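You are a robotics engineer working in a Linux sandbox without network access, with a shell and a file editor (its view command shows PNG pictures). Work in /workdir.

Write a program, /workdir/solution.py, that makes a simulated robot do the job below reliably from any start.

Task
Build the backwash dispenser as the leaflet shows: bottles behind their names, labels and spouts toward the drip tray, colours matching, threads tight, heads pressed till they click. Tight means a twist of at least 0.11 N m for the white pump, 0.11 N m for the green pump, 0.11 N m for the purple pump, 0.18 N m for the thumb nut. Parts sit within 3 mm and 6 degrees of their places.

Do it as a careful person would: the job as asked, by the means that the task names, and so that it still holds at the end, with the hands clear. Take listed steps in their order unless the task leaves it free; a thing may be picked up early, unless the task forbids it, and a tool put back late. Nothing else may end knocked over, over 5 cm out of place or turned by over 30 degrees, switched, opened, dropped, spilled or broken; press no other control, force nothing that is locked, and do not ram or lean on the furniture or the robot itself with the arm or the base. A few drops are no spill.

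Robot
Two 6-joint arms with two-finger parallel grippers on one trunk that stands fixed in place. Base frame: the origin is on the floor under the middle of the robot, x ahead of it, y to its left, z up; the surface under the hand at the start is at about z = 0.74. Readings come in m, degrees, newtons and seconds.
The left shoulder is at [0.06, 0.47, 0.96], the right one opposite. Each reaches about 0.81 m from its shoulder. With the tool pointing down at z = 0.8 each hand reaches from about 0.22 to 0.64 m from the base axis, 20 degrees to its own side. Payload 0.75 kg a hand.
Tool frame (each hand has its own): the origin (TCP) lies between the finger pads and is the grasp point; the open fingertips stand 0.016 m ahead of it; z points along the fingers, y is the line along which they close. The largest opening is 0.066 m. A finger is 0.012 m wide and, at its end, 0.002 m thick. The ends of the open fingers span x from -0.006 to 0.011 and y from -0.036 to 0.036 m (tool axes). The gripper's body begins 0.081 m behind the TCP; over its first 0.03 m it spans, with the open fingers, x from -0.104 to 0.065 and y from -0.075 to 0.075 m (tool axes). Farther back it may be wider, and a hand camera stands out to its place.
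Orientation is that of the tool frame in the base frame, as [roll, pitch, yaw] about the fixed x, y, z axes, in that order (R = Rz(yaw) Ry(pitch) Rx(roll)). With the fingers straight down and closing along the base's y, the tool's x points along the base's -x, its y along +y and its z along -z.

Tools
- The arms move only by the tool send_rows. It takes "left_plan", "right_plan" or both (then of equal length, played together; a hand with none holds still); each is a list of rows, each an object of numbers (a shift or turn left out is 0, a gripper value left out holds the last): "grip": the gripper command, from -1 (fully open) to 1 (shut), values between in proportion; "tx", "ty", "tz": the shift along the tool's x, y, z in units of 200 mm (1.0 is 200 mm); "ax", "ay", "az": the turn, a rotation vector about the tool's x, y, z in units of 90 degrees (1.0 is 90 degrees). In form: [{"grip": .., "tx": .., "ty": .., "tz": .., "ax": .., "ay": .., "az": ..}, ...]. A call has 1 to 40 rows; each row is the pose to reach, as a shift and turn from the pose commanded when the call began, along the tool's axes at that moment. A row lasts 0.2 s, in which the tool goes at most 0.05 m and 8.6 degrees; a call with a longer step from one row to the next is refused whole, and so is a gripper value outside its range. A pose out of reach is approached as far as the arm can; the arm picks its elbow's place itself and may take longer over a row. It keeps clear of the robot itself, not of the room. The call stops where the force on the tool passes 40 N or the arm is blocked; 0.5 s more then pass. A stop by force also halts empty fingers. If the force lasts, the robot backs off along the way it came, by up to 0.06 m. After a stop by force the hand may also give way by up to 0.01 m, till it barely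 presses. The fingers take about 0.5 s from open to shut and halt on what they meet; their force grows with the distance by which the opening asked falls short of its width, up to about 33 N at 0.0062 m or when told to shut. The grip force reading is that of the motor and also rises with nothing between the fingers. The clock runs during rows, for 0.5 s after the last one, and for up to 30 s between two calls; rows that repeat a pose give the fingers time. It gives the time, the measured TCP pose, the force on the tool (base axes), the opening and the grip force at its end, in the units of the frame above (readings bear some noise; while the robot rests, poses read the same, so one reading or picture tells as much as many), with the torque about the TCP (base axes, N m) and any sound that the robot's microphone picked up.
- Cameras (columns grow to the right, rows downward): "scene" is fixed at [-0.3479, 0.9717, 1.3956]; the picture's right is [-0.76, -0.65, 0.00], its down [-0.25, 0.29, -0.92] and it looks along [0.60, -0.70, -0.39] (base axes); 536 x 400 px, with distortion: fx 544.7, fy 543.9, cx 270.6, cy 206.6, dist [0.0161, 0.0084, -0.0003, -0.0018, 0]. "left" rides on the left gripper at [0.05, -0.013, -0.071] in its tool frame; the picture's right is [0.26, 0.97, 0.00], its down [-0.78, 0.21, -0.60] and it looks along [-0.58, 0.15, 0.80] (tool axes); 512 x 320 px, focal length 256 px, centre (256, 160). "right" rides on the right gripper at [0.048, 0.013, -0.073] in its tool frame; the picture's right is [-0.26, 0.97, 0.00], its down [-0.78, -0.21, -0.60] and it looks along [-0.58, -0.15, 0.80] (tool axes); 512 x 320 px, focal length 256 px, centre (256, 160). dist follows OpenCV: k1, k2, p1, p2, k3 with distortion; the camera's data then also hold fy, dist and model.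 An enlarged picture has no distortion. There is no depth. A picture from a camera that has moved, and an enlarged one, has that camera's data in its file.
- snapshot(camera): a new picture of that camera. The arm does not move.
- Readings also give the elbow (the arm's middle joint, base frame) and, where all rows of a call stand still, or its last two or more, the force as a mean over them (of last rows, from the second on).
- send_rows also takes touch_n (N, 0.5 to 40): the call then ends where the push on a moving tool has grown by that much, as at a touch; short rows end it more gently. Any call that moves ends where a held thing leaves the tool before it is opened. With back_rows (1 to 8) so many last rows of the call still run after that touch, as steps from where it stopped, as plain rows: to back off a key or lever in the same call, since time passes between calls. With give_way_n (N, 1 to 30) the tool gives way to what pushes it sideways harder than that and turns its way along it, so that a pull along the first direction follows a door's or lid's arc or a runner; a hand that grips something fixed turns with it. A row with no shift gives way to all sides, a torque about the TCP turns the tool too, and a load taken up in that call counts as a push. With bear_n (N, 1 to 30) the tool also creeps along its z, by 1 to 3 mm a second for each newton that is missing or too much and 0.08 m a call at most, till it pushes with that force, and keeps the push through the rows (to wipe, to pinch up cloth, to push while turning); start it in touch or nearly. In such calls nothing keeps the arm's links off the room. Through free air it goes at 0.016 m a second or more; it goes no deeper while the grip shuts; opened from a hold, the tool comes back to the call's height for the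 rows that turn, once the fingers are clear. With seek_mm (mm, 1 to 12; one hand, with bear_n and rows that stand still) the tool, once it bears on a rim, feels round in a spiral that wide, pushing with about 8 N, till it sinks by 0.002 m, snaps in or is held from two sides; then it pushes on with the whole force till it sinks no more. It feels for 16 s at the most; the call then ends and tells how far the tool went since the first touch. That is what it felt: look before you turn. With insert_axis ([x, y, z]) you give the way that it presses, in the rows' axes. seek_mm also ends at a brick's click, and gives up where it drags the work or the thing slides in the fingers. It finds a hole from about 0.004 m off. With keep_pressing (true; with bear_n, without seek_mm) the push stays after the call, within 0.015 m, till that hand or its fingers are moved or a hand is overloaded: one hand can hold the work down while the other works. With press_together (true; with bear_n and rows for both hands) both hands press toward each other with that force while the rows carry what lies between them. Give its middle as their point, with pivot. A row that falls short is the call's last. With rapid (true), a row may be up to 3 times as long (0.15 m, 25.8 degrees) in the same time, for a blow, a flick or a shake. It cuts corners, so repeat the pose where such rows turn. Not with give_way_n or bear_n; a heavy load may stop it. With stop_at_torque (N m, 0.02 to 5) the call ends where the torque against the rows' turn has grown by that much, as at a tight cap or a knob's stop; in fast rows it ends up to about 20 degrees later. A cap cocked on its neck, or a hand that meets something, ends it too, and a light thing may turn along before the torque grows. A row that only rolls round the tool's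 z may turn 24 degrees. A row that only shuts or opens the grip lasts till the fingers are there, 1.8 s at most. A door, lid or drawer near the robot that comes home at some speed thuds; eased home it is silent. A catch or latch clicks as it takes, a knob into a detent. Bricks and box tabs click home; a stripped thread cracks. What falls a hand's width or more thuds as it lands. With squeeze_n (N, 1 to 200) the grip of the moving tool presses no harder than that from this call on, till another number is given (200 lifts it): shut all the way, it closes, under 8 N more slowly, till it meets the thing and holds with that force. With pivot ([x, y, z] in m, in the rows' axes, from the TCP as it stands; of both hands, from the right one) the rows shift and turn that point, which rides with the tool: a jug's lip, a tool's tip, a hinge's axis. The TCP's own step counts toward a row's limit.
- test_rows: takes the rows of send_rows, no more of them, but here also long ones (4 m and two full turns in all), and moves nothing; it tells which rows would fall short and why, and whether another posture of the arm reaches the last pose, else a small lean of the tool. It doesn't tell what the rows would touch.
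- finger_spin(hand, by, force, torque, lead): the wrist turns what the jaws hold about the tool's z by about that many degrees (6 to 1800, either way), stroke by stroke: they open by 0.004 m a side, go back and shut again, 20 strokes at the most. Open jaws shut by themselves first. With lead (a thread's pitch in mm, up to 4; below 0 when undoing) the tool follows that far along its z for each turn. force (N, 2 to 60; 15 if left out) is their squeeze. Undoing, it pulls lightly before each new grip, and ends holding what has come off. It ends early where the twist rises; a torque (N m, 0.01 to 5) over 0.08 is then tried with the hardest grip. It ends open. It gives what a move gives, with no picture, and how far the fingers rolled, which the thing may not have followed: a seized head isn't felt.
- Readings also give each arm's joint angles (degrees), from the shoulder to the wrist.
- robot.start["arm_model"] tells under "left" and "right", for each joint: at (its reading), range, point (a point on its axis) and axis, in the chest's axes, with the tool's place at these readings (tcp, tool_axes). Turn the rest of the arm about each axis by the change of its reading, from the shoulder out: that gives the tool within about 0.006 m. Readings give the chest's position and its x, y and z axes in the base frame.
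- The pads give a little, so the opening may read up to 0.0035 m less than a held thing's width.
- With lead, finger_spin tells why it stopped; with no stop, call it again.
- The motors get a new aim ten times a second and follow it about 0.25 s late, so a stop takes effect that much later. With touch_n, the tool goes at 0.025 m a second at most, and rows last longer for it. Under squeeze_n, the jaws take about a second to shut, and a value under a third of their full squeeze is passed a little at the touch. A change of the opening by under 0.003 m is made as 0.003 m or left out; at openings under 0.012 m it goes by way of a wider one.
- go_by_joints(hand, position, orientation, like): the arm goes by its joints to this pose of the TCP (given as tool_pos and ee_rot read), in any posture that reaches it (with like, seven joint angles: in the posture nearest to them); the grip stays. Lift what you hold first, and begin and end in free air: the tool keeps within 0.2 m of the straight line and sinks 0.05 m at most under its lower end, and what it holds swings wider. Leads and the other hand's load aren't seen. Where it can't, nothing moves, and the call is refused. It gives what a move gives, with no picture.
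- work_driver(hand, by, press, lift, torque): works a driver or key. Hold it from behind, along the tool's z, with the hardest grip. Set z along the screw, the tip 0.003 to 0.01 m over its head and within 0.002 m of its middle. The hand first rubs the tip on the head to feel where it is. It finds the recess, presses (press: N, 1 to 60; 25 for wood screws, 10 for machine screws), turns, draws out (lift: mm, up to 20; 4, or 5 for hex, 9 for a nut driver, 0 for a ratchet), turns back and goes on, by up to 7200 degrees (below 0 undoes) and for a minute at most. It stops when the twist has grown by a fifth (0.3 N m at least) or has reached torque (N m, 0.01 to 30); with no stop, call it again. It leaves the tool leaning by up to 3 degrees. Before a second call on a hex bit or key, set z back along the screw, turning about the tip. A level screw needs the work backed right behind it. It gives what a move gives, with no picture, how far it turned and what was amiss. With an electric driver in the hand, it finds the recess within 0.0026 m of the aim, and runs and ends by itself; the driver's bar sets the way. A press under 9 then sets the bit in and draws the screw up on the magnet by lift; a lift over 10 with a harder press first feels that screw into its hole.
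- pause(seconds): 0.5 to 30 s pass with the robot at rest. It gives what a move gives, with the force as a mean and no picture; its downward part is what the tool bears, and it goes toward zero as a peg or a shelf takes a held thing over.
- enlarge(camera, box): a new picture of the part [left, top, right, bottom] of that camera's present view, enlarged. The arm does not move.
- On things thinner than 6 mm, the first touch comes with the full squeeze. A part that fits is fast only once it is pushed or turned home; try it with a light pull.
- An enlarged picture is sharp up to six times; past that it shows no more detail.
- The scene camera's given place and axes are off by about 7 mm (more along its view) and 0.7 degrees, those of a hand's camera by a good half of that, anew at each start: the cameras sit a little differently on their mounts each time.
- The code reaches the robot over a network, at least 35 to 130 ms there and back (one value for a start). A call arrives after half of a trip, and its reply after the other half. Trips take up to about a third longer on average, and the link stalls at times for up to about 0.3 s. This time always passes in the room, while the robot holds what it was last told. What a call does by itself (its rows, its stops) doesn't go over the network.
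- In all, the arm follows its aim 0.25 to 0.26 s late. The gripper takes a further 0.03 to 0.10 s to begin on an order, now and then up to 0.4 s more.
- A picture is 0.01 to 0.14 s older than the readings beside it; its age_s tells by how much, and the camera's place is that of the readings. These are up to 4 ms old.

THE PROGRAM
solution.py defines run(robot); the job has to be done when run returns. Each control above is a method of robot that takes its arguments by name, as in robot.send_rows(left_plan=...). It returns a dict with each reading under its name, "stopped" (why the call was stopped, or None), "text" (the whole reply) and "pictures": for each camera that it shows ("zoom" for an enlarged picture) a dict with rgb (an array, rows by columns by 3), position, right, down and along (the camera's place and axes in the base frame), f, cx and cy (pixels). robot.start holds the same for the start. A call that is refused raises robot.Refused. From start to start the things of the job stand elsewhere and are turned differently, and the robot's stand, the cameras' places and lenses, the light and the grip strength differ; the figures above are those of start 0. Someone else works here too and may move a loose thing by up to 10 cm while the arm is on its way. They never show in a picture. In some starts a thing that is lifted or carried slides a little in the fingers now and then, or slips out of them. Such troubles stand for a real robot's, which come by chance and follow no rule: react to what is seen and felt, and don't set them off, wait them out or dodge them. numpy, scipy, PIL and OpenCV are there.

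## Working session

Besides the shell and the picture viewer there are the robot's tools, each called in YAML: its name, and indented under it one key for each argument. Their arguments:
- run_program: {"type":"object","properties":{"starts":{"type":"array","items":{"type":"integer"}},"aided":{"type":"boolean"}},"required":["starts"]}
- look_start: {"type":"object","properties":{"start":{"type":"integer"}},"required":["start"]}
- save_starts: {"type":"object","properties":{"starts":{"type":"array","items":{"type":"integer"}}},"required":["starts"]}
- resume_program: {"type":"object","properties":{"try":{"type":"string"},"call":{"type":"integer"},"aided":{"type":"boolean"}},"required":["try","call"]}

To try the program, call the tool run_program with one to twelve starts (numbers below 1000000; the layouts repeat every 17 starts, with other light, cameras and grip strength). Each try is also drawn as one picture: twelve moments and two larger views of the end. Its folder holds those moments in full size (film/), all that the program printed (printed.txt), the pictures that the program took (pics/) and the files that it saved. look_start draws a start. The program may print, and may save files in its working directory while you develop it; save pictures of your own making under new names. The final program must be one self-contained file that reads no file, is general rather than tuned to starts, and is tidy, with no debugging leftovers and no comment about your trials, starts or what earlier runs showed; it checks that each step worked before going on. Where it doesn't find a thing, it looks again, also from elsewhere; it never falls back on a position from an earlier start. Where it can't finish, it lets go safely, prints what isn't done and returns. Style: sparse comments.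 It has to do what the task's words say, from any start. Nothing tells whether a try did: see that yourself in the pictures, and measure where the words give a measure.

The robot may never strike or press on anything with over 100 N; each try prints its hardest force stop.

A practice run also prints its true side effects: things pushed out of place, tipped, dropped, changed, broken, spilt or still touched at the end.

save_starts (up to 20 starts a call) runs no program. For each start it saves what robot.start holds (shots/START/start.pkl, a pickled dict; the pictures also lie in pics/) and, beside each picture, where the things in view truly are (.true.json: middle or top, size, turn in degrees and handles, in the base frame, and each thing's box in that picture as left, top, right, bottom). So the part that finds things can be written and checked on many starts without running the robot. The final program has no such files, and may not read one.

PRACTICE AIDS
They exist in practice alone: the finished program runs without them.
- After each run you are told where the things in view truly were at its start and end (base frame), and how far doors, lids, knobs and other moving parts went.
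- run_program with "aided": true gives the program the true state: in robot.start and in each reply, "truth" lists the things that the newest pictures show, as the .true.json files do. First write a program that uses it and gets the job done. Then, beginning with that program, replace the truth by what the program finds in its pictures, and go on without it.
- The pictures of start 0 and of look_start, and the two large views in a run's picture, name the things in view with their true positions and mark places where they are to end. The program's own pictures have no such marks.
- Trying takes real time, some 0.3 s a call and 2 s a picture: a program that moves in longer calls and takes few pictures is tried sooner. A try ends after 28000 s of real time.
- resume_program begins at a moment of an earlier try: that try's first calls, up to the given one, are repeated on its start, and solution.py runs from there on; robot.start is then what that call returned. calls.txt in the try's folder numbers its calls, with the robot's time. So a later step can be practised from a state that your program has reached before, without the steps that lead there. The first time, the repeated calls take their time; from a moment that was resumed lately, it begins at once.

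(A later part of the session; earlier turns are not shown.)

```bash
cd /workdir && cat src/a_math.py src/b_shape.py
```

```text
"""Builds the backwash dispenser with two arms, guided by the hand cameras."""
import itertools

import cv2
import numpy as np
from scipy import ndimage
from scipy.spatial import ConvexHull
from scipy.spatial.transform import Rotation

MM = 0.001
DEG = np.pi / 180
TABLE = 0.74
EX, EY, EZ = np.eye(3)


# ---------------------------------------------------------------- poses

def rot(v):
    return cv2.Rodrigues(np.asarray(v, float))[0]


def rvec(R):
    v = np.array([R[2, 1] - R[1, 2], R[0, 2] - R[2, 0], R[1, 0] - R[0, 1]]) / 2
    s, c = np.sqrt(v @ v), (R[0, 0] + R[1, 1] + R[2, 2] - 1) / 2
    if s < 1e-6:
        return v if c > 0 else Rotation.from_matrix(R[:3, :3]).as_rotvec()
    return v * np.arctan2(s, c) / s


def norm(v):
    return np.linalg.norm(v, axis=-1)


def unit(v):
    v = np.asarray(v, float)
    return v / (norm(v)[..., None] + 1e-12)


def frame(R=None, p=(0, 0, 0)):
    T = np.eye(4)
    if R is not None:
        T[:3, :3] = R[:3, :3]
    T[:3, 3] = p
    return T


def shift(x=0.0, y=0.0, z=0.0):
    return frame(None, (x, y, z))


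def turn(axis, degrees):
    return frame(rot(np.asarray(axis, float) * degrees * DEG))


def flat(x, y, z, yaw):
    return frame(turn(EZ, yaw), (x, y, z))


def inv(T):
    return frame(T[:3, :3].T, -T[:3, :3].T @ T[:3, 3])


def apply(T, X):
    return np.asarray(X, float) @ T[:3, :3].T + T[:3, 3]


def twist(T):
    return np.r_[T[:3, 3], rvec(T)]


def untwist(d):
    return frame(rot(d[3:]), d[:3])


def wrap(a, period=360):
    return (a + period / 2) % period - period / 2


def heading(v):
    return np.arctan2(v[1], v[0]) / DEG


def yaw_of(T):
    return heading(T[:2, 0])


def angle(a, b):
    return np.arccos(np.clip(unit(a) @ unit(b), -1, 1)) / DEG


def align(a, b):
    """The smallest rotation that takes direction a to b."""
    axis = np.cross(a, b)
    if norm(axis) < 1e-9:
        axis = np.cross(a, EX if abs(unit(a)[0]) < 0.9 else EY)
    return turn(unit(axis), angle(a, b))


def about(point, T):
    return shift(*point) @ T @ shift(*-np.asarray(point))


def between(A, B, s):
    R = A[:3, :3] @ rot(s * rvec(A[:3, :3].T @ B[:3, :3]))
    return frame(R, A[:3, 3] + s * (B[:3, 3] - A[:3, 3]))


def spread(mm, degrees):
    """A pose covariance from standard deviations."""
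    return np.diag(np.r_[np.ones(3) * mm * MM, np.ones(3) * degrees * DEG] ** 2)


def reframe(T):
    """Maps a small motion given in the axes of T to the axes that T is given in."""
    return np.kron(np.eye(2), T[:3, :3])


# ---------------------------------------------------------------- shapes

class Shape:
    """Convex solids (to hide and to hit) and edges (to fit), given in mm.

    An edge has an outer side, a rounding radius and a polarity (1: brighter outside).
    """

    def __init__(self):
        self.hulls, self.rows = [], []

    def hull(self, points):
        self.hulls.append(np.array(points, float) * MM)

    def box(self, x, y, z):
        self.hull(list(itertools.product(x, y, z)))

    def rod(self, a, b, ra, rb=None, outline=1.0, pol=0):
        rb = ra if rb is None else rb
        a, b = np.array(a, float), np.array(b, float)
        t = np.arange(12) * np.pi / 6
        rim = apply(align(EZ, b - a), np.c_[np.cos(t), np.sin(t), 0 * t])
        self.hull(np.r_[a + ra * rim, b + rb * rim])
        for side in (1, -1) if outline else ():
            self.edge(a, b, (0, 0, 0), (side * ra, side * rb), pol, outline)

    def drum(self, z0, z1, r0, r1=None, at=(0, 0), **kw):
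        self.rod((*at, z0), (*at, z1), r0, r1, **kw)

    def curve(self, points, tangents, out, radius, pol, weight):
        n = len(points)
        one = np.ones((n, 1))
        self.rows.append(np.c_[points * MM, unit(tangents) * one, out * one, radius * MM * np.ones(n),
                               pol * one, weight * one, np.arange(n) - n // 2, len(self.rows) * one])

    def count(self, length):
        return max(2, int(length + 0.5))

    def edge(self, a, b, out, radius=0.0, pol=0, weight=1.0):
        a, b = np.array(a, float), np.array(b, float)
        n = self.count(norm(b - a))
        s = (np.arange(n) + 0.5) / n
        self.curve(a + s[:, None] * (b - a), b - a, np.array(out), np.interp(s, (0, 1), np.ones(2) * radius),
                   pol, weight)

    def ring(self, z, r, at=(0, 0), up=0.0, radius=0.0, pol=0, weight=1.0):
        n = self.count(2 * np.pi * r)
        t = np.arange(n) * 2 * np.pi / n
        out = np.c_[np.cos(t), np.sin(t), 0 * t]
        self.curve((r - radius) * out + (*at, z - radius * np.sign(up)), np.cross(EZ, out), out + up * EZ,
                   radius, pol, weight)

    def rect(self, x, y, z, up=0.0, radius=0.0, pol=0, weight=1.0, trim=0.5):
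        z = z - radius * np.sign(up)
        for i, s in enumerate((-1, 1)):
            u, v = x[i] - s * radius, y[i] - s * radius
            self.edge((u, y[0] + trim, z), (u, y[1] - trim, z), (s, 0, up), radius, pol, weight)
            self.edge((x[0] + trim, v, z), (x[1] - trim, v, z), (0, s, up), radius, pol, weight)

    def uprights(self, x, y, z, radius=0.0, pol=0, weight=1.0):
        for (u, a), (v, b) in itertools.product(zip(x, (-1, 1)), zip(y, (-1, 1))):
            u, v = u - a * radius, v - b * radius
            self.edge((u, v, z[0]), (u, v, z[1]), (a, b, 0), radius, pol, weight)

    def block(self, x, y, z, radius=0.0, pol=0, weight=1.0, foot=0.5):
        self.box(x, y, z)
        self.rect(x, y, z[1], 1, radius, pol, weight, radius + 0.5)
        self.uprights(x, y, (z[0] + radius, z[1] - radius), radius, pol, weight)
        if foot:
            self.rect(x, y, z[0], -1, radius, pol, weight * foot, radius + 0.5)

    def done(self):
        planes = [np.unique(ConvexHull(h).equations.round(6), axis=0) for h in self.hulls]
        self.planes = np.vstack(planes).astype(np.float32)
        self.starts = np.cumsum([0] + [len(p) for p in planes[:-1]])
        self.corners = np.vstack(self.hulls)
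        self.lo, self.hi = self.corners.min(0), self.corners.max(0)
        self.middle = (self.lo + self.hi) / 2
        self.radius = norm(self.corners - self.middle).max()
        self.edges = np.vstack(self.rows) if self.rows else np.zeros((0, 14))
        return self

    def distance(self, X):
        """A lower bound on each point's distance to the shape; negative inside."""
        d = X.astype(np.float32) @ self.planes[:, :3].T + self.planes[:, 3]
        return np.maximum.reduceat(d, self.starts, axis=1).min(1)

    def hides(self, eye, X, grow):
        """Whether the shape, grown by some length, lies between the eye and each point."""
        a = self.planes[:, :3] @ eye.astype(np.float32) + self.planes[:, 3] - np.float32(grow)
        b = (X - eye).astype(np.float32) @ self.planes[:, :3].T + np.float32(1e-12)
        t = -a / b
        enter = np.maximum.reduceat(np.where(b < 0, t, 0), self.starts, axis=1)
        leave = np.minimum.reduceat(np.where(b > 0, t, 1), self.starts, axis=1)
        return (np.maximum(enter, 0) < np.minimum(leave, 1)).any(1)


def pm(half, middle=0.0):
    return middle - half, middle + half


class Node:
    """A pose relative to a parent, with a shape if it is a body."""

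    def __init__(self, rel, parent=None, shape=None):
        self.rel, self.parent, self.shape = rel, parent, shape

    @property
    def T(self):
        return self.rel if self.parent is None else self.parent.T @ self.rel

    @T.setter
    def T(self, T):
        self.rel = T if self.parent is None else inv(self.parent.T) @ T

    @property
    def p(self):
        return self.T[:3, 3]

    @property
    def middle(self):
        return apply(self.T, self.shape.middle)

    def attach(self, parent):
        T = self.T
        self.parent = parent
        self.T = T

    def chain(self):
        return [self] + (self.parent.chain() if self.parent else [])
```

```bash
cd /workdir && cat src/d_fit.py
```

```text
# ---------------------------------------------------------------- fitting shapes to pictures

TONE = np.log(np.arange(256, dtype=np.float32) + 30)


class Picture:
    def __init__(self, data, camera):
        self.rgb = np.array(data['rgb'], np.uint8)
        self.f, self.centre = data['f'], np.array([data['cx'], data['cy']]) - 0.5
        self.size = np.array(self.rgb.shape[1::-1])
        self.camera = camera
        self.tone = cv2.GaussianBlur(TONE[self.rgb], (0, 0), 0.8)
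        self.maps = {}

    def local(self, X):
        return apply(inv(self.camera.T), X)

    def project(self, X):
        c = self.local(X)
        return c[..., :2] / np.maximum(c[..., 2:], 1e-3) * self.f + self.centre

    def inside(self, u, margin=2):
        return ((u >= margin) & (u <= self.size - 1 - margin)).all(-1)

    def rays(self, u):
        d = (np.asarray(u, float) - self.centre) / self.f
        return np.concatenate([d, np.ones_like(d[..., :1])], -1) @ self.camera.T[:3, :3].T

    def lift(self, u, z):
        """The points at height z that are seen at the pixels u."""
        d, eye = self.rays(u), self.camera.p
        return eye + d * (z - eye[2]) / np.minimum(d[..., 2:], -1e-3)


def sample(image, u):
    u = u.astype(np.float32)
    return cv2.remap(image, u[..., 0], u[..., 1], cv2.INTER_LINEAR, borderMode=cv2.BORDER_REPLICATE)


def hidden(eye, X, bodies, own=None, grow=0.7 * MM):
    out = np.zeros(len(X), bool)
    length = norm(X - eye)
    d = (X - eye) / length[:, None]
    for body in bodies:
        c = body.middle - eye
        near = ~out & (norm(d * np.clip(d @ c, 0, length)[:, None] - c) < body.shape.radius + grow)
        if near.any():
            W = inv(body.T)
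            joined = own is not None and (body is own or body is own.parent)
            out[near] = body.shape.hides(apply(W, eye), apply(W, X[near]), -0.35 * MM if joined else grow)
    return out


def outline(pic, body, others=(), spacing=5.0, margin=3):
    """The visible edge samples of a body: points, picture normals, polarity, weight, curve."""
    E, T = body.shape.edges, body.T
    K = inv(pic.camera.T) @ T
    c = apply(K, E[:, :3])
    z = np.maximum(c[:, 2:], 1e-3)
    t = E[:, 3:6] @ K[:3, :3].T
    step = (t[:, :2] - c[:, :2] / z * t[:, 2:]) / z * pic.f * MM
    stride = 2 ** np.clip(np.round(np.log2(spacing / (norm(step) + 1e-6))), 0, 5)
    keep = (c[:, 2] > 0.02) & (E[:, 12] % stride == 0)
    E, stride, step = E[keep], stride[keep], step[keep]
    view = unit(inv(K)[:3, 3] - E[:, :3])
    side = unit(np.cross(E[:, 3:6], view))
    facing = (side * unit(E[:, 6:9])).sum(1)
    loose = norm(E[:, 6:9]) == 0
    side *= np.where(loose, np.sign(E[:, 9]), np.sign(facing))[:, None]
    local = E[:, :3] + side * np.abs(E[:, 9:10])
    X = apply(T, local)
    u = pic.project(X)
    n = unit(step[:, ::-1] * (1, -1))
    n *= np.sign(((pic.project(apply(T, local + side * 1e-4)) - u) * n).sum(1))[:, None]
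    corner = norm(E[:, 6:9]) > 1.2
    contour = ~corner | (np.abs(facing) > 0.7)
    keep = pic.inside(u, margin) & (contour | (E[:, 9] == 0)) & (np.abs((view * E[:, 3:6]).sum(1)) < 0.96)
    probe = apply(T, local + unit(E[:, 6:9]) * 0.42 * np.abs(E[:, 9:10]))
    keep[keep] = ~hidden(pic.camera.p, probe[keep], [body], body)
    keep[keep] = ~hidden(pic.camera.p, X[keep], [b for b in others if b is not body], body)
    weight = E[:, 11] * np.where(contour, 1, 0.5) * np.minimum(stride, 8) / 8
    return local[keep], n[keep], (E[:, 10] * contour)[keep], weight[keep], E[keep, 13].astype(int)


def edge_peaks(pic, u, n, pol, reach):
    """Offsets and strengths of the picture's edges along each normal."""
    k = np.arange(-reach - 2, reach + 3)
    line = u[:, None] + n[:, None] * k[:, None]
    along = (n[:, ::-1] * (1.5, -1.5))[:, None]
    tone = sum(sample(pic.tone, line + s * along) for s in (-1, 0, 1)) / 3
    g = (tone[:, 2:] - tone[:, :-2]) / 2
    m = np.sqrt((g * g).mean(2))
    a, b, c = m[:, :-2], m[:, 1:-1], m[:, 2:]
    peak = (b > a) & (b >= c) & (g[:, 1:-1].sum(2) * pol[:, None] >= 0) & pic.inside(line[:, 2:-2], 1)
    offset = k[2:-2] + np.clip(0.5 * (a - c) / np.minimum(a - 2 * b + c, -1e-9), -0.5, 0.5)
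    strength = peak * b * b / (b * b + 0.014 ** 2) * (0.6 + 0.4 * b / (b + 0.05))
    best = np.argsort(-strength * np.exp(-0.5 * (offset / reach) ** 2), axis=1)[:, :6]
    return np.take_along_axis(offset, best, 1), np.take_along_axis(strength, best, 1)


class Track:
    """The edges of one body in one picture, with the picture's edges near them."""

    def __init__(self, pic, body, others, reach):
        self.pic, self.body = pic, body
        self.local, self.n, pol, self.weight, self.curve = outline(pic, body, others)
        if len(self.local):
            X = apply(body.T, self.local)
            self.u = pic.project(X)
            self.scale = pic.f * MM / pic.local(X)[:, 2]
            pixels = int(np.clip(reach * np.median(self.scale), 4, 70))
            self.offset, self.strength = edge_peaks(pic, self.u, self.n, pol, pixels)

    def match(self, blur):
        X = apply(self.body.T, self.local)
        miss = self.offset - ((self.pic.project(X) - self.u) * self.n).sum(1)[:, None]
        sigma = np.hypot(blur * self.scale, 0.6)
        w = self.strength * np.exp(-0.5 * (miss / sigma[:, None]) ** 2)
        total = w.sum(1) + 1e-9
        return X, (w * miss).sum(1) / total, total / (total + 0.15), sigma, w.max(1)

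    def rows(self, nodes, blur):
        X, miss, trust, sigma, _ = self.match(blur)
        c = self.pic.local(X)
        g = np.c_[self.n, -(self.n * c[:, :2]).sum(1) / c[:, 2]] * self.pic.f / c[:, 2:]
        g = g @ self.pic.camera.T[:3, :3].T
        J = np.zeros((len(X), 6 * len(nodes)))
        for i, node in enumerate(nodes):
            sign = (node in self.body.chain()) - (node in self.pic.camera.chain())
            if sign:
                J[:, 6 * i:6 * i + 6] = sign * np.c_[g, np.cross(X - node.p, g)] @ reframe(node.T)
        return J, miss, trust * self.weight / sigma ** 2


class Fit:
    """Moves the free nodes (node: prior covariance) till the bodies' edges meet those in the pictures."""

    def __init__(self, pics, bodies, free, others=(), reach=4.0, priors=None):
        self.nodes = list(free)
        priors = {**{node: node.rel for node in free}, **(priors or {})}
        others = list(dict.fromkeys([*bodies, *others]))
        P = np.zeros((6 * len(free),) * 2)
        for i, node in enumerate(free):
            P[6 * i:6 * i + 6, 6 * i:6 * i + 6] = np.linalg.inv(free[node])
        self.H = P
        for span, blurs in ((reach, np.geomspace(reach / 2, 0.4, 7)), (1.5, (0.4, 0.3, 0.2, 0.2, 0.2))):
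            tracks = [Track(pic, body, others, span) for pic in pics for body in bodies]
            self.tracks = [t for t in tracks if len(t.local)]
            for blur in blurs if free else ():
                H = P.copy()
                b = P @ np.concatenate([twist(inv(node.rel) @ priors[node]) for node in free])
                for track in self.tracks:
                    J, miss, w = track.rows(self.nodes, blur)
                    w = w * max(1, blur / 0.4) ** 2
                    H += J.T @ (J * w[:, None])
                    b += J.T @ (w * miss)
                for node, d in zip(free, np.linalg.solve(H, b).reshape(-1, 6)):
                    node.rel = node.rel @ untwist(d)
                self.H = H
        self.seen, self.found = {}, {}
        for track in self.tracks:
            hit = np.minimum(track.match(0.35)[4] / 0.4, 1)
            self.seen[track.body] = self.seen.get(track.body, 0) + track.weight.sum()
            self.found[track.body] = self.found.get(track.body, 0) + track.weight @ hit

    def score(self, body):
        """The share of the body's visible edges that the pictures bear out."""
        return self.found.get(body, 0) / (self.seen.get(body, 0) + 1.0)

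    def cov(self, node):
        i = 6 * self.nodes.index(node)
        return np.linalg.inv(self.H)[i:i + 6, i:i + 6]


def edge_maps(pic, level):
    """How strongly each place of the reduced picture shows an edge: 16 signed, then 8 unsigned directions."""
    if level not in pic.maps:
        tone = pic.tone
        if level > 1:
            tone = cv2.resize(tone, None, fx=1 / level, fy=1 / level, interpolation=cv2.INTER_AREA)
        g = (cv2.Sobel(tone, cv2.CV_32F, 1, 0) + 1j * cv2.Sobel(tone, cv2.CV_32F, 0, 1)) / 8
        g = np.take_along_axis(g, np.abs(g).argmax(2)[..., None], 2)[..., 0]
        m = np.abs(g) + 1e-9
        strength = m * m / (m * m + 0.025 ** 2) * (0.6 + 0.4 * m / (m + 0.08))
        maps = [strength * np.maximum((g * np.exp(-1j * np.pi * k / 8)).real / m, 0) ** 8 for k in range(16)]
        maps += [np.maximum(maps[k], maps[k + 8]) for k in range(8)]
        cross = cv2.getStructuringElement(cv2.MORPH_CROSS, (3, 3))
        pic.maps[level] = np.array([cv2.GaussianBlur(cv2.dilate(m.astype(np.float32), cross), (0, 0), 0.7)
                                    for m in maps])
    return pic.maps[level]


def search(pic, body, poses, reach, others=(), grain=2.0, keep=4, on_table=True):
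    """Slides the body's outline, in each pose, over the picture; gives the best poses with their scores."""
    home, found = body.rel, []
    scale = pic.f * MM / max(pic.local(apply(poses[0], body.shape.middle))[2], 0.03)
    level = 2 ** int(np.clip(np.round(np.log2(grain * scale / 1.5)), 0, 4))
    R = int(reach * scale / level) + 1
    maps = np.pad(edge_maps(pic, level), ((0, 0), (2 * R + 1,) * 2, (2 * R + 1,) * 2), constant_values=0.2)
    for T in poses:
        body.T = T
        local, n, pol, weight, _ = outline(pic, body, others, 4.0 * level, -R * level)
        if len(local) < 6:
            continue
        u = np.round((pic.project(apply(T, local)) + 0.5) / level - 0.5).astype(int) + R + 1
        k = np.round(np.arctan2(n[:, 1], n[:, 0]) * 8 / np.pi).astype(int)
        k = np.where(pol == 0, 16 + k % 8, (k + 8 * (pol < 0)) % 16)
        total = np.zeros((2 * R + 1,) * 2, np.float32)
        for (x, y), j, w in zip(u, k, weight):
            total += np.float32(w) * maps[j, y:y + 2 * R + 1, x:x + 2 * R + 1]
        total /= weight.sum() + 1.0
        tops = np.argwhere(total >= ndimage.maximum_filter(total, 5))
        for y, x in tops[np.argsort(-total[tuple(tops.T)])[:keep]]:
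            to = pic.project(body.middle) + (np.array([x, y]) - R) * level
            if on_table:
                to = pic.lift(to, body.middle[2])
            else:
                to = pic.camera.p + pic.rays(to) * pic.local(body.middle)[2]
            found.append((total[y, x], shift(*to - body.middle) @ T))
    body.rel = home
    best, ends = [], np.array([body.shape.lo, body.shape.hi])
    for score, T in sorted(found, key=lambda f: -f[0]):
        if len(best) < keep and all(norm(apply(T, ends) - apply(B, ends)).max() > 3 * grain * MM for _, B in best):
            best.append((score, T))
    return best
```

```bash
cd /workdir && cat src/base0.py tools/common.py tools/viz.py tools/shapefit.py tools/pm.py tmp/m1.py tmp/m2.py
```

```text
import numpy as np, cv2, pickle, time
from scipy.spatial.transform import Rotation as Rot

def rot(v): return Rot.from_rotvec(np.asarray(v, float)).as_matrix()
def rvec(R): return Rot.from_matrix(R).as_rotvec()
def Rx(a): return rot([np.radians(a), 0, 0])
def Ry(a): return rot([0, np.radians(a), 0])
def Rz(a): return rot([0, 0, np.radians(a)])
def frame(R=np.eye(3), p=(0, 0, 0)):
    T = np.eye(4); T[:3, :3] = R; T[:3, 3] = p
    return T
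def inv(T): return frame(T[:3, :3].T, -T[:3, :3].T @ T[:3, 3])
DOWN = np.diag([-1., 1., -1.])
def tool(p, az=0, tilt=0, roll=0): return frame(Rz(az) @ Ry(-tilt) @ DOWN @ Rz(roll), p)
SH = {'left': np.array([0.06, 0.47, 0.96]), 'right': np.array([0.06, -0.47, 0.96])}
def azim(h, p): return np.degrees(np.arctan2(p[1] - SH[h][1], p[0] - SH[h][0]))

class Bot:
    def __init__(s, robot):
        s.robot = robot; s.r = dict(robot.start); s.log = []; s.n = 0
        s.cmd = {h: s.pose(h) for h in SH}
    def pose(s, h):
        return frame(Rot.from_euler('xyz', s.r[h + '_ee_rot'], degrees=True).as_matrix(), s.r[h + '_tool_pos'])
    def call(s, name, **k):
        r = getattr(s.robot, name)(**k); s.n += 1
        s.r.update({a: b for a, b in r.items() if a != 'pictures'})
        s.log.append((s.n, name, {a: b for a, b in r.items() if a != 'pictures'}, {h: s.cmd[h].copy() for h in SH}))
        return r
    def rows(s, h, Ts, grip=None):
        out = []
        for T in Ts:
            D = inv(s.cmd[h]) @ T
            r = dict(zip(('tx', 'ty', 'tz', 'ax', 'ay', 'az'), map(float, np.r_[D[:3, 3] / 0.2, rvec(D[:3, :3]) / (np.pi / 2)])))
            if grip is not None: r['grip'] = grip
            out.append(r)
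        return out
    def line(s, A, B, v=0.04, w=7, n=None):
        a = rvec(A[:3, :3].T @ B[:3, :3]); d = B[:3, 3] - A[:3, 3]
        n = n or int(max(np.linalg.norm(d) / v, np.degrees(np.linalg.norm(a)) / w)) + 1
        return [frame(A[:3, :3] @ rot(a * i / n), A[:3, 3] + d * i / n) for i in range(1, n + 1)]
    def path(s, h, Ts, grip=None, **k):
        for i in range(0, len(Ts), 40):
            rows = s.rows(h, Ts[i:i + 40], grip); s.cmd[h] = Ts[i:i + 40][-1]
            r = s.call('send_rows', **{h + '_plan': rows}, **k)
            if r['stopped']:
                print('STOP', r['stopped']); s.cmd[h] = s.pose(h); break
        return r
    def move(s, h, T, grip=None, v=0.04, w=7, **k):
        return s.path(h, s.line(s.cmd[h], T, v, w), grip, **k)
    def grip(s, h, g, **k):
        return s.call('send_rows', **{h + '_plan': [dict(grip=g)]}, **k)
    def show(s, h, tag=''):
        r = s.r
        print(s.n, tag, h, r[h + '_tool_pos'], r[h + '_ee_rot'], 'F', r[h + '_contact_force'], 'T', r[h + '_wrist_torque'], 'gap', r[h + '_finger_gap'], r[h + '_grasp_force'], 'q', r[h + '_joint angles'], r.get('sound', ''))
    def pic(s, cam, box=None, tag=''):
        r = s.call('snapshot', camera=cam) if box is None else s.call('enlarge', camera=cam, box=[int(b) for b in box])
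        p = dict(r['pictures'][cam if box is None else 'zoom']); p['rgb'] = np.array(p['rgb'])
        p['cam'] = cam; p['tag'] = tag; p['truth'] = r.get('truth'); p['read'] = {k: v for k, v in s.r.items() if k.startswith(cam)}
        pickle.dump(p, open('p%04d_%s.pkl' % (s.n, tag), 'wb'))
        return p
    def truth(s, name):
        return [t for t in s.call('snapshot', camera='scene')['truth'] if t['name'] == name]
    def save(s): pickle.dump(s.log, open('log.pkl', 'wb'))

M_TOOL = np.array([[0, 0, 1], [0, 1, 0], [-1, 0, 0.]])
LIM = np.array([[-175, 175], [-104, 70], [2, 178], [-175, 175], [-105, 126], [-175, 175.]])
def fk(h, q):
    A = Rz(q[0]) @ Ry(q[1]); e = SH[h] + A @ [0.06, 0, 0.3]
    F = A @ Ry(q[2] - 90); w = e + F[:, 0] * 0.3
    R = F @ Rx(q[3]) @ Ry(q[4]) @ Rx(q[5]) @ M_TOOL
    return frame(R, w + R[:, 2] * 0.2)
def ik(h, T, flip=False):
    w = T[:3, 3] - T[:3, 2] * 0.2 - SH[h]
    L1 = np.hypot(0.06, 0.3); d = np.linalg.norm(w)
    if d > L1 + 0.3 - 0.003: return None
    q0 = np.degrees(np.arctan2(w[1], w[0]))
    up = np.degrees(np.arctan2(w[2], np.hypot(w[0], w[1])))
    a = np.degrees(np.arccos((L1**2 + d * d - 0.09) / (2 * L1 * d))); g = np.degrees(np.arccos((0.09 + d * d - L1**2) / (0.6 * d)))
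    q1 = 90 - (up + a) - np.degrees(np.arctan2(0.06, 0.3)); pitch = g - up
    W = (Rz(q0) @ Ry(pitch)).T @ T[:3, :3] @ M_TOOL.T
    s = -1 if flip else 1
    q = np.array([q0, q1, pitch - q1 + 90, np.degrees(np.arctan2(s * W[1, 0], -s * W[2, 0])), s * np.degrees(np.arccos(np.clip(W[0, 0], -1, 1))), np.degrees(np.arctan2(s * W[0, 1], s * W[0, 2]))])
    return q if np.all((q > LIM[:, 0]) & (q < LIM[:, 1])) else None
def joints(b, h):
    q = np.delete(np.array(b.r[h + '_joint angles']), 2)
    return q * ([-1, 1, 1, -1, 1, -1] if h == 'left' else 1)
def jmove(b, h, T, grip=None):
    q0 = ik(h, b.cmd[h]); q1 = ik(h, T)
    if q1 is None: print('unreachable', T[:3, 3]); return False
    for n in range(1, 200):
        Ts = [fk(h, q0 + (q1 - q0) * i / n) for i in range(n + 1)]
        if all(np.linalg.norm(A[:3, 3] - B[:3, 3]) < 0.045 and np.linalg.norm(rvec(A[:3, :3].T @ B[:3, :3])) < np.radians(8.3) for A, B in zip(Ts, Ts[1:])): break
    b.path(h, Ts[1:], grip); return True
def cam_of(p): return frame(np.c_[p['right'], p['down'], p['along']], p['position'])
def proj(p, X):
    c = (np.atleast_2d(X) - p['position']) @ np.c_[p['right'], p['down'], p['along']]
    return c[:, :2] / c[:, 2:] * p['f'] + [p['cx'], p['cy']]
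def box_at(p, X, r):
    H, W = p['rgb'].shape[:2]; u = proj(p, X)[0]; w = min(W / 2, max(W / 12, r * p['f'] / np.linalg.norm(np.array(X) - p['position']))); hh = w * H / W
    u = np.clip(u, [w, hh], [W - w, H - hh])
    return [u[0] - w, u[1] - hh, u[0] + w, u[1] + hh]
import pickle, glob, sys, os, time
sys.path.insert(0,'/workdir/tools')
from pm import mont
def load(*names):
    g = sys._getframe(1).f_globals
    for n in names:
        for f in sorted(glob.glob('/workdir/src/%s_*.py' % n)):
            exec(compile(open(f).read(), f, 'exec'), g)
    exec(compile(open('/workdir/tools/viz.py').read(), 'viz', 'exec'), g)
np.set_printoptions(precision=2, suppress=True, linewidth=170)
def cam_of(p): return frame(Rotation.from_matrix(np.c_[p['right'], p['down'], p['along']]).as_matrix(), p['position'])
def draw(pic, bodies, others=(), k=2, gain=1.0):
    im = cv2.resize((255*(pic.rgb/255.)**(1/gain)).astype(np.uint8), None, fx=k, fy=k, interpolation=cv2.INTER_CUBIC)
    for b in bodies:
        t = Track(pic, b, list(others) + list(bodies), 1.5)
        if not len(t.local): continue
        hit = t.match(0.35)[4] > 0.25
        for u, h in zip(t.u, hit):
            cv2.circle(im, tuple(int(round(v)) for v in ((u + .5) * k - .5) * 16), 14, (0, 255, 0) if h else (255, 0, 0), -1, cv2.LINE_AA, 4)
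    return im
def ortho(pic, T, xr, yr, res=0.2, grid=10, gain=1.0):
    xs = np.arange(xr[0], xr[1], res); ys = np.arange(yr[1], yr[0], -res)
    X = np.stack([*np.meshgrid(xs, ys), np.zeros((len(ys), len(xs)))], -1) * MM
    im = sample((255*(pic.rgb/255.)**(1/gain)).astype(np.uint8), pic.project(apply(T, X)))
    for x in range(int(np.ceil(xr[0] / grid)) * grid, int(xr[1]), grid):
        for y in range(int(np.ceil(yr[0] / grid)) * grid, int(yr[1]), grid):
            cv2.drawMarker(im, (round((x - xr[0]) / res), round((yr[1] - y) / res)), (255, 0, 0) if x and y else (0, 255, 255), cv2.MARKER_CROSS, 4)
        cv2.putText(im, str(x), (round((x - xr[0]) / res) - 8, im.shape[0] - 3), 0, 0.3, (0, 0, 255))
    for y in range(int(np.ceil(yr[0] / grid)) * grid, int(yr[1]), grid):
        cv2.putText(im, str(y), (0, round((yr[1] - y) / res) + 3), 0, 0.3, (0, 0, 255))
    return im
class PShape(Shape):
    counts = None
    def __init__(s, counts=None):
        super().__init__(); s.given = None if counts is None else list(counts); s.counts = []
    def count(s, length):
        n = s.given.pop(0) if s.given is not None else super().count(length)
        s.counts.append(n); return n
    def done(s):
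        super().done(); s.edges[:, 13] = np.arange(len(s.edges)); return s
def shapefit(build, P, fixed, jobs, rounds=(3, 2, 1.5, 1.5), sig=1.5):
    """jobs: (pics, bodies, free, priors, others, mine)"""
    keys = [k for k in P if k not in fixed]; P0 = dict(P)
    for reach in rounds:
        s = PShape(); build(s, **P); s.done()
        D = []
        for k in keys:
            t = PShape(s.counts); build(t, **{**P, k: P[k] + 0.01}); E = np.vstack(t.rows)
            D.append(np.c_[E[:, :3] - s.edges[:, :3], np.abs(E[:, 9]) - np.abs(s.edges[:, 9])] / 0.01)
        D = np.array(D); HH = np.eye(len(keys)) / sig ** 2; bb = np.array([P0[k] - P[k] for k in keys]) / sig ** 2; sc = []
        for pics, bodies, free, priors, others, mine in jobs:
            for b in mine: b.shape = s
            F = Fit(pics, bodies, free, others, reach, priors); n = 6 * len(free)
            sc += [F.score(b) for b in mine if F.seen.get(b, 0) > 3]
            H = np.zeros((n + len(keys),) * 2); b = np.zeros(n + len(keys))
            for i, node in enumerate(free):
                H[6*i:6*i+6, 6*i:6*i+6] = np.linalg.inv(free[node]); b[6*i:6*i+6] = H[6*i:6*i+6, 6*i:6*i+6] @ twist(inv(node.rel) @ priors[node])
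            for pic in pics:
              for body in bodies:
                t = Track(pic, body, list(others) + list(bodies), reach)
                if not len(t.local): continue
                blur = max(0.25, (reach - 1) / 2)
                J, miss, w = t.rows(F.nodes + [t.body], blur); w = w * max(1, blur / 0.4) ** 2
                g = J[:, n:n + 3]; K = np.zeros((len(J), len(keys)))
                if t.body in mine:
                    side = unit(t.local - s.edges[t.curve, :3])
                    K = ((D[:, t.curve, :3] + D[:, t.curve, 3:] * side) * g).sum(2).T
                J = np.c_[J[:, :n], K]; H += J.T @ (J * w[:, None]); b += J.T @ (w * miss)
            G = H[n:, :n] @ np.linalg.inv(H[:n, :n]); HH += H[n:, n:] - G @ H[:n, n:]; bb += b[n:] - G @ b[:n]
        d = np.linalg.solve(HH, bb)
        for k, v in zip(keys, d): P[k] += v
    sd = np.sqrt(np.diag(np.linalg.inv(HH)))
    print(build.__name__, 'n', len(sc), 'score', np.percentile(sc, [0, 10, 50, 90]), ', '.join('%s=%.2f(%.2f)' % (k, P[k], e) for k, e in zip(keys, sd)))
    return P
import sys, pickle, numpy as np
from PIL import Image, ImageDraw
def mont(items, out, cols=2, scale=1.0):
    ims=[(n,Image.fromarray(a).resize((int(a.shape[1]*scale),int(a.shape[0]*scale)),Image.LANCZOS)) for n,a in items]
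    w=max(i.width for n,i in ims); h=max(i.height for n,i in ims)
    M=Image.new('RGB',(w*min(cols,len(ims)),h*((len(ims)+cols-1)//cols))); d=ImageDraw.Draw(M)
    for k,(n,i) in enumerate(ims):
        M.paste(i,((k%cols)*w,(k//cols)*h)); d.text(((k%cols)*w+2,(k//cols)*h+2),n,fill=(255,255,0))
    M.save(out)
if __name__=='__main__':
    mont([(f[-34:],pickle.load(open(f,'rb'))['rgb']) for f in sys.argv[4:]],sys.argv[1],int(sys.argv[2]),float(sys.argv[3]))
import sys; sys.path.insert(0,'tools')
from common import *; load('a','b','d')
s=Shape(); s.block(pm(76),pm(146),(0,8),pol=1); s.done()
out=[]
for f in ['runs/005_start9/p0004_standR4.pkl','runs/005_start2/p0017_standL3.pkl']:
    d=pickle.load(open(f,'rb')); dz=pickle.load(open(glob.glob(f[:17]+'*'+f[21:-4]+'z.pkl')[0],'rb'))
    t=[t for t in d['truth'] if 'stand' in t['name']][0]
    S=Node(flat(*t['centre'][:2],TABLE,t['yaw']+90),None,s); cam=Node(cam_of(d)); p=Picture(d,cam); pz=Picture(dz,cam)
    t0=time.time(); c=search(p,S,[S.T@turn(EZ,a) for a in range(-8,9,2)],60,grain=4,on_table=False); print(time.time()-t0,[x[0] for x in c]); S.T=c[0][1]
    for r in (15,8,4):
        F=Fit([p,pz],[S],{S:spread(30,5)},reach=r); print(F.score(S))
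    out.append(('',draw(p,[S],k=1)))
    mont([('',ortho(pz,S.T@shift(z=.008)@turn(EZ,-90),(-155,155),(-85,85),0.2,gain=1.6))],'tmp/o%d.png'%len(out))
mont(out,'tmp/a.png',4)
import sys; sys.path.insert(0,'tools')
from common import *; load('a','b','d'); exec(open('tools/shapefit.py').read())
def finger(s, a1,a2, b1,b2, d0, d1, t0, t1, zt):
    s.hull([(x,d0+t,zt) for x in(a1,a2) for t in(0,t0)]+[(x,d1+t,-40) for x in(b1,b2) for t in(0,t1)])
    s.hull([(x,d1+t,-40) for x in(b1,b2) for t in(0,t1)]+[(x,d1+t,z) for x in(-30,31) for t in(0,t1+3) for z in(-48,-58)])
    s.edge((a1,d0,zt),(a2,d0,zt),(0,-1,1),pol=1,weight=2)
    s.edge((a1,d0,zt),(b1,d1,-40),(-1,-1,0),pol=1)
    s.edge((a2,d0+t0,zt),(b2,d1+t1,-40),(1,1,0),pol=1)
P=dict(a1=-3,a2=8,b1=-21,b2=23,d0=0,d1=4.8,t0=1.2,t1=16,zt=16)
_o=outline
def outline(pic,body,others=(),*a):
    if not hasattr(pic,'only'): return _o(pic,body,others,*a)
    r=_o(pic,body,pic.only,*a)
    return r if body in pic.only else tuple(x[:0] for x in r)
MIR=np.diag([1.,-1,1,1])
s=PShape(); finger(s,**P); s.done()
jobs=[];out=[]
for d in sorted(glob.glob('runs/006*')):
  for h in ('left','right'):
    hand=Node(np.eye(4)); cam=None; pics=[]
    for f in sorted(glob.glob(d+'/p*_fing%s.pkl'%h[0])+glob.glob(d+'/p*_fingz%s.pkl'%h[0])):
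        p=pickle.load(open(f,'rb')); r=p['read']
        if cam is None:
            cam=Node(inv(frame(Rotation.from_euler('xyz',r[h+'_ee_rot'],degrees=True).as_matrix(),r[h+'_tool_pos']))@cam_of(p)); HC=cam.rel.copy()
        pics.append((Picture(p,cam),r[h+'_finger_gap']))
    A=Node(np.eye(4),None,s); B=Node(MIR,None,s)
    pp=[]
    for p,g in pics:
        import copy
        for body,sg in((A,1),(B,-1)):
            q=copy.copy(p); q.camera=Node(np.eye(4),cam); q.off=(g,sg); pp.append(q)
    # coarse
    p,g=pics[0]; u=Shape()
    for T in (shift(y=g/2),shift(y=-g/2)@MIR):
        u.hulls+=[apply(T,x) for x in s.hulls]; E=s.edges.copy(); E[:,:3]=apply(T,E[:,:3]); E[:,3:6]=E[:,3:6]@T[:3,:3].T; E[:,6:9]=E[:,6:9]@T[:3,:3].T; u.rows.append(E)
    U=Node(np.eye(4),None,u.done()); c=search(p,U,[shift(z=z*MM) for z in(-6,-3,0,3,6)],12,on_table=False); cam.rel=inv(c[0][1])@cam.rel
    for r in (8,5,3): Fit([p],[U],{cam:spread(3,.4)},reach=r,priors={cam:HC})
    al=[]
    for i in (0,2,4):
        g=pics[i][1]; bs=[Node(shift(y=g/2),None,s),Node(shift(y=-g/2)@MIR,None,s)]; al+=bs
        for k in(i,i+1): pics[k][0].only=bs
    jobs.append(([p for p,g in pics],al,{cam:spread(2.5,.3)},{cam:HC},[],al))
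shapefit(finger,P,[],jobs,(5,4,3,3,2,2,1.5,1.5),sig=4)
D=np.array([np.r_[(c.rel[:3,3]-T[:3,3])*1000,rvec(c.rel[:3,:3]@T[:3,:3].T)/DEG] for jj in jobs for c,T in jj[3].items()]); print(D.mean(0),D.std(0)); print(D[:6])
mont([('',draw(p,p.only,k=1)) for j in jobs[:2] for p in j[0][::2]],'tmp/a.png',3)
```

View /workdir/start0/pics/000_scene.png

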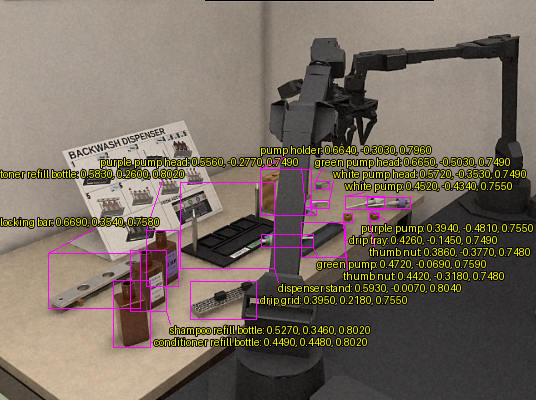

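```bash
cd /workdir && cat exp/e3.py && ls runs/006_start0 && python tools/pm.py tmp/a.png 4 0.9 $(ls runs/006_start0/p*_v[lr][0-7].pkl) && cat shots/0/pics/000_scene.true.json | head -c 3000
```

```text
def run(robot):
    import sys; sys.stdout = open('out.txt', 'w', buffering=1)
    t0 = time.time(); print('t0', t0 % 10000)
    b = Bot(robot)
    park = {'left': tool([0.25, 0.58, 1.1]), 'right': tool([0.25, -0.58, 1.1])}
    for h in SH: jmove(b, h, park[h])
    for h, s in (('left', 1), ('right', -1)):
        jmove(b, h, tool([0.5, 0.52 * s, 1.1], 0, 65))
        for g in (-1, -0.2, 0.6):
            b.grip(h, g); b.pic(h, tag='fing' + h[0]); b.pic(h, [128, 50, 384, 210], tag='fingz' + h[0])
        b.grip(h, -1)
        for i, (p, az, tilt, roll) in enumerate([([0.3, 0.5, 1.08], 0, 0, -15), ([0.3, 0.27, 1.08], 0, 0, -15), ([0.3, 0.05, 1.06], 0, 0, -15), ([0.42, 0.15, 1.0], 40, 10, 0),
                ([0.5, 0.25, 1.02], 20, 15, 70), ([0.62, 0.2, 1.08], 25, 40, 160), ([0.68, 0.42, 1.08], 5, 40, 160), ([0.45, 0.42, 1.05], 5, 20, 160)]):
            if jmove(b, h, tool(np.array(p) * [1, s, 1], -az * s, tilt, roll * s)):
                b.pic(h, tag='v%s%d' % (h[0], i)); b.pic(h, [128, 0, 384, 160], tag='v%s%dz' % (h[0], i)); b.pic(h, [128, 120, 384, 280], tag='v%s%dy' % (h[0], i))
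        jmove(b, h, park[h])
    b.pic('scene', tag='scene')
    b.save(); print('t', time.time() - t0)
calls.txt
film
film.png
log.pkl
out.txt
p0005_fingl.pkl
p0006_fingzl.pkl
p0008_fingl.pkl
p0009_fingzl.pkl
p0011_fingl.pkl
p0012_fingzl.pkl
p0015_vl0.pkl
p0016_vl0z.pkl
p0017_vl0y.pkl
p0019_vl1.pkl
p0020_vl1z.pkl
p0021_vl1y.pkl
p0023_vl2.pkl
p0024_vl2z.pkl
p0025_vl2y.pkl
p0027_vl3.pkl
p0028_vl3z.pkl
p0029_vl3y.pkl
p0031_vl4.pkl
p0032_vl4z.pkl
p0033_vl4y.pkl
p0035_vl5.pkl
p0036_vl5z.pkl
p0037_vl5y.pkl
p0039_vl6.pkl
p0040_vl6z.pkl
p0041_vl6y.pkl
p0043_vl7.pkl
p0044_vl7z.pkl
p0045_vl7y.pkl
p0049_fingr.pkl
p0050_fingzr.pkl
p0052_fingr.pkl
p0053_fingzr.pkl
p0055_fingr.pkl
p0056_fingzr.pkl
p0059_vr0.pkl
p0060_vr0z.pkl
p0061_vr0y.pkl
p0063_vr1.pkl
p0064_vr1z.pkl
p0065_vr1y.pkl
p0067_vr2.pkl
p0068_vr2z.pkl
p0069_vr2y.pkl
p0071_vr3.pkl
p0072_vr3z.pkl
p0073_vr3y.pkl
p0075_vr4.pkl
p0076_vr4z.pkl
p0077_vr4y.pkl
p0079_vr5.pkl
p0080_vr5z.pkl
p0081_vr5y.pkl
p0083_vr6.pkl
p0084_vr6z.pkl
p0085_vr6y.pkl
p0087_vr7.pkl
p0088_vr7z.pkl
p0089_vr7y.pkl
p0091_scene.pkl
pics
printed.txt
solution.py
{"time_s": 0.0, "things": [{"name": "shampoo refill bottle", "centre": [0.527, 0.346, 0.802], "size": [0.052, 0.052, 0.124], "yaw": -87.0, "tilt": 0, "foot_top_z": [0.74, 0.864], "box": [130, 250, 166, 311]}, {"name": "conditioner refill bottle", "centre": [0.449, 0.448, 0.802], "size": [0.052, 0.052, 0.124], "yaw": 71.0, "tilt": 0, "foot_top_z": [0.74, 0.864], "box": [113, 280, 150, 347]}, {"name": "toner refill bottle", "centre": [0.583, 0.26, 0.802], "size": [0.052, 0.052, 0.124], "yaw": -82.0, "tilt": 0, "foot_top_z": [0.74, 0.864], "box": [146, 230, 178, 286]}, {"name": "locking bar", "centre": [0.669, 0.354, 0.758], "size": [0.288, 0.042, 0.008], "yaw": -84.0, "tilt": 0, "foot_top_z": [0.754, 0.762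], "box": [48, 253, 140, 308]}, {"name": "drip tray", "centre": [0.426, -0.145, 0.749], "size": [0.21, 0.046, 0.018], "yaw": -87.0, "tilt": 0, "foot_top_z": [0.74, 0.758], "box": [301, 222, 345, 257]}, {"name": "drip grid", "centre": [0.395, 0.218, 0.755], "size": [0.202, 0.038, 0.03], "yaw": -103.0, "tilt": 0, "foot_top_z": [0.74, 0.77], "box": [190, 281, 256, 319]}, {"name": "white pump", "centre": [0.452, -0.434, 0.755], "size": [0.034, 0.034, 0.139], "yaw": 64.0, "tilt": 88, "foot_top_z": [0.735, 0.775], "box": [345, 196, 384, 209]}, {"name": "white pump head", "centre": [0.572, -0.353, 0.749], "size": [0.026, 0.059, 0.019], "yaw": -44.0, "tilt": 0, "foot_top_z": [0.74, 0.759], "box": [310, 200, 329, 208]}, {"name": "green pump", "centre": [0.472, -0.069, 0.759], "size": [0.034, 0.034, 0.139], "yaw": 120.0, "tilt": 93, "foot_top_z": [0.736, 0.782], "box": [261, 234, 313, 247]}, {"name": "green pump head", "centre": [0.665, -0.503, 0.749], "size": [0.026, 0.059, 0.019], "yaw": -13.0, "tilt": 0, "foot_top_z": [0.74, 0.759], "box": [315, 181, 329, 189]}, {"name": "purple pump", "centre": [0.394, -0.481, 0.755], "size": [0.034, 0.034, 0.139], "yaw": 49.0, "tilt": 88, "foot_top_z": [0.735, 0.775], "box": [367, 197, 410, 208]}, {"name": "purple pump head", "centre": [0.556, -0.277, 0.749], "size": [0.026, 0.059, 0.019], "yaw": -96.0, "tilt": 0, "foot_top_z": [0.74, 0.759], "box": [305, 207, 316, 215]}, {"name": "thumb nut", "centre": [0.386, -0.377, 0.748], "size": [0.027, 0.027, 0.017], "yaw": -159.0, "tilt": 0, "foot_top_z": [0.74, 0.757], "box": [369, 212, 379, 220]}, {"name": "thumb nut", "centre": [0.442, -0.318, 0.748], "size": [0.027, 0.027, 0.017], "yaw": -112.0, "tilt": 0, "foot_top_z": [0.74, 0.757], "box": [343, 213, 352, 222]}, {"name": "pump holder", "centre":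 [0.664, -0.303, 0.796], "size": [0.19, 0.07, 0.113], "yaw": -87.0, "tilt": 0, "foot_top_z": [0.74, 0.853], "box": [260, 169, 311, 215]}, {"name": "dispenser stand", "centre": [0.593, -0.007, 0.804], "size": [0.292, 0.152, 0.128], "yaw": -87.0, "tilt": 0, "foot_top_z": [0.74, 0.868], "box": [180, 182, 274, 268]}]}
```

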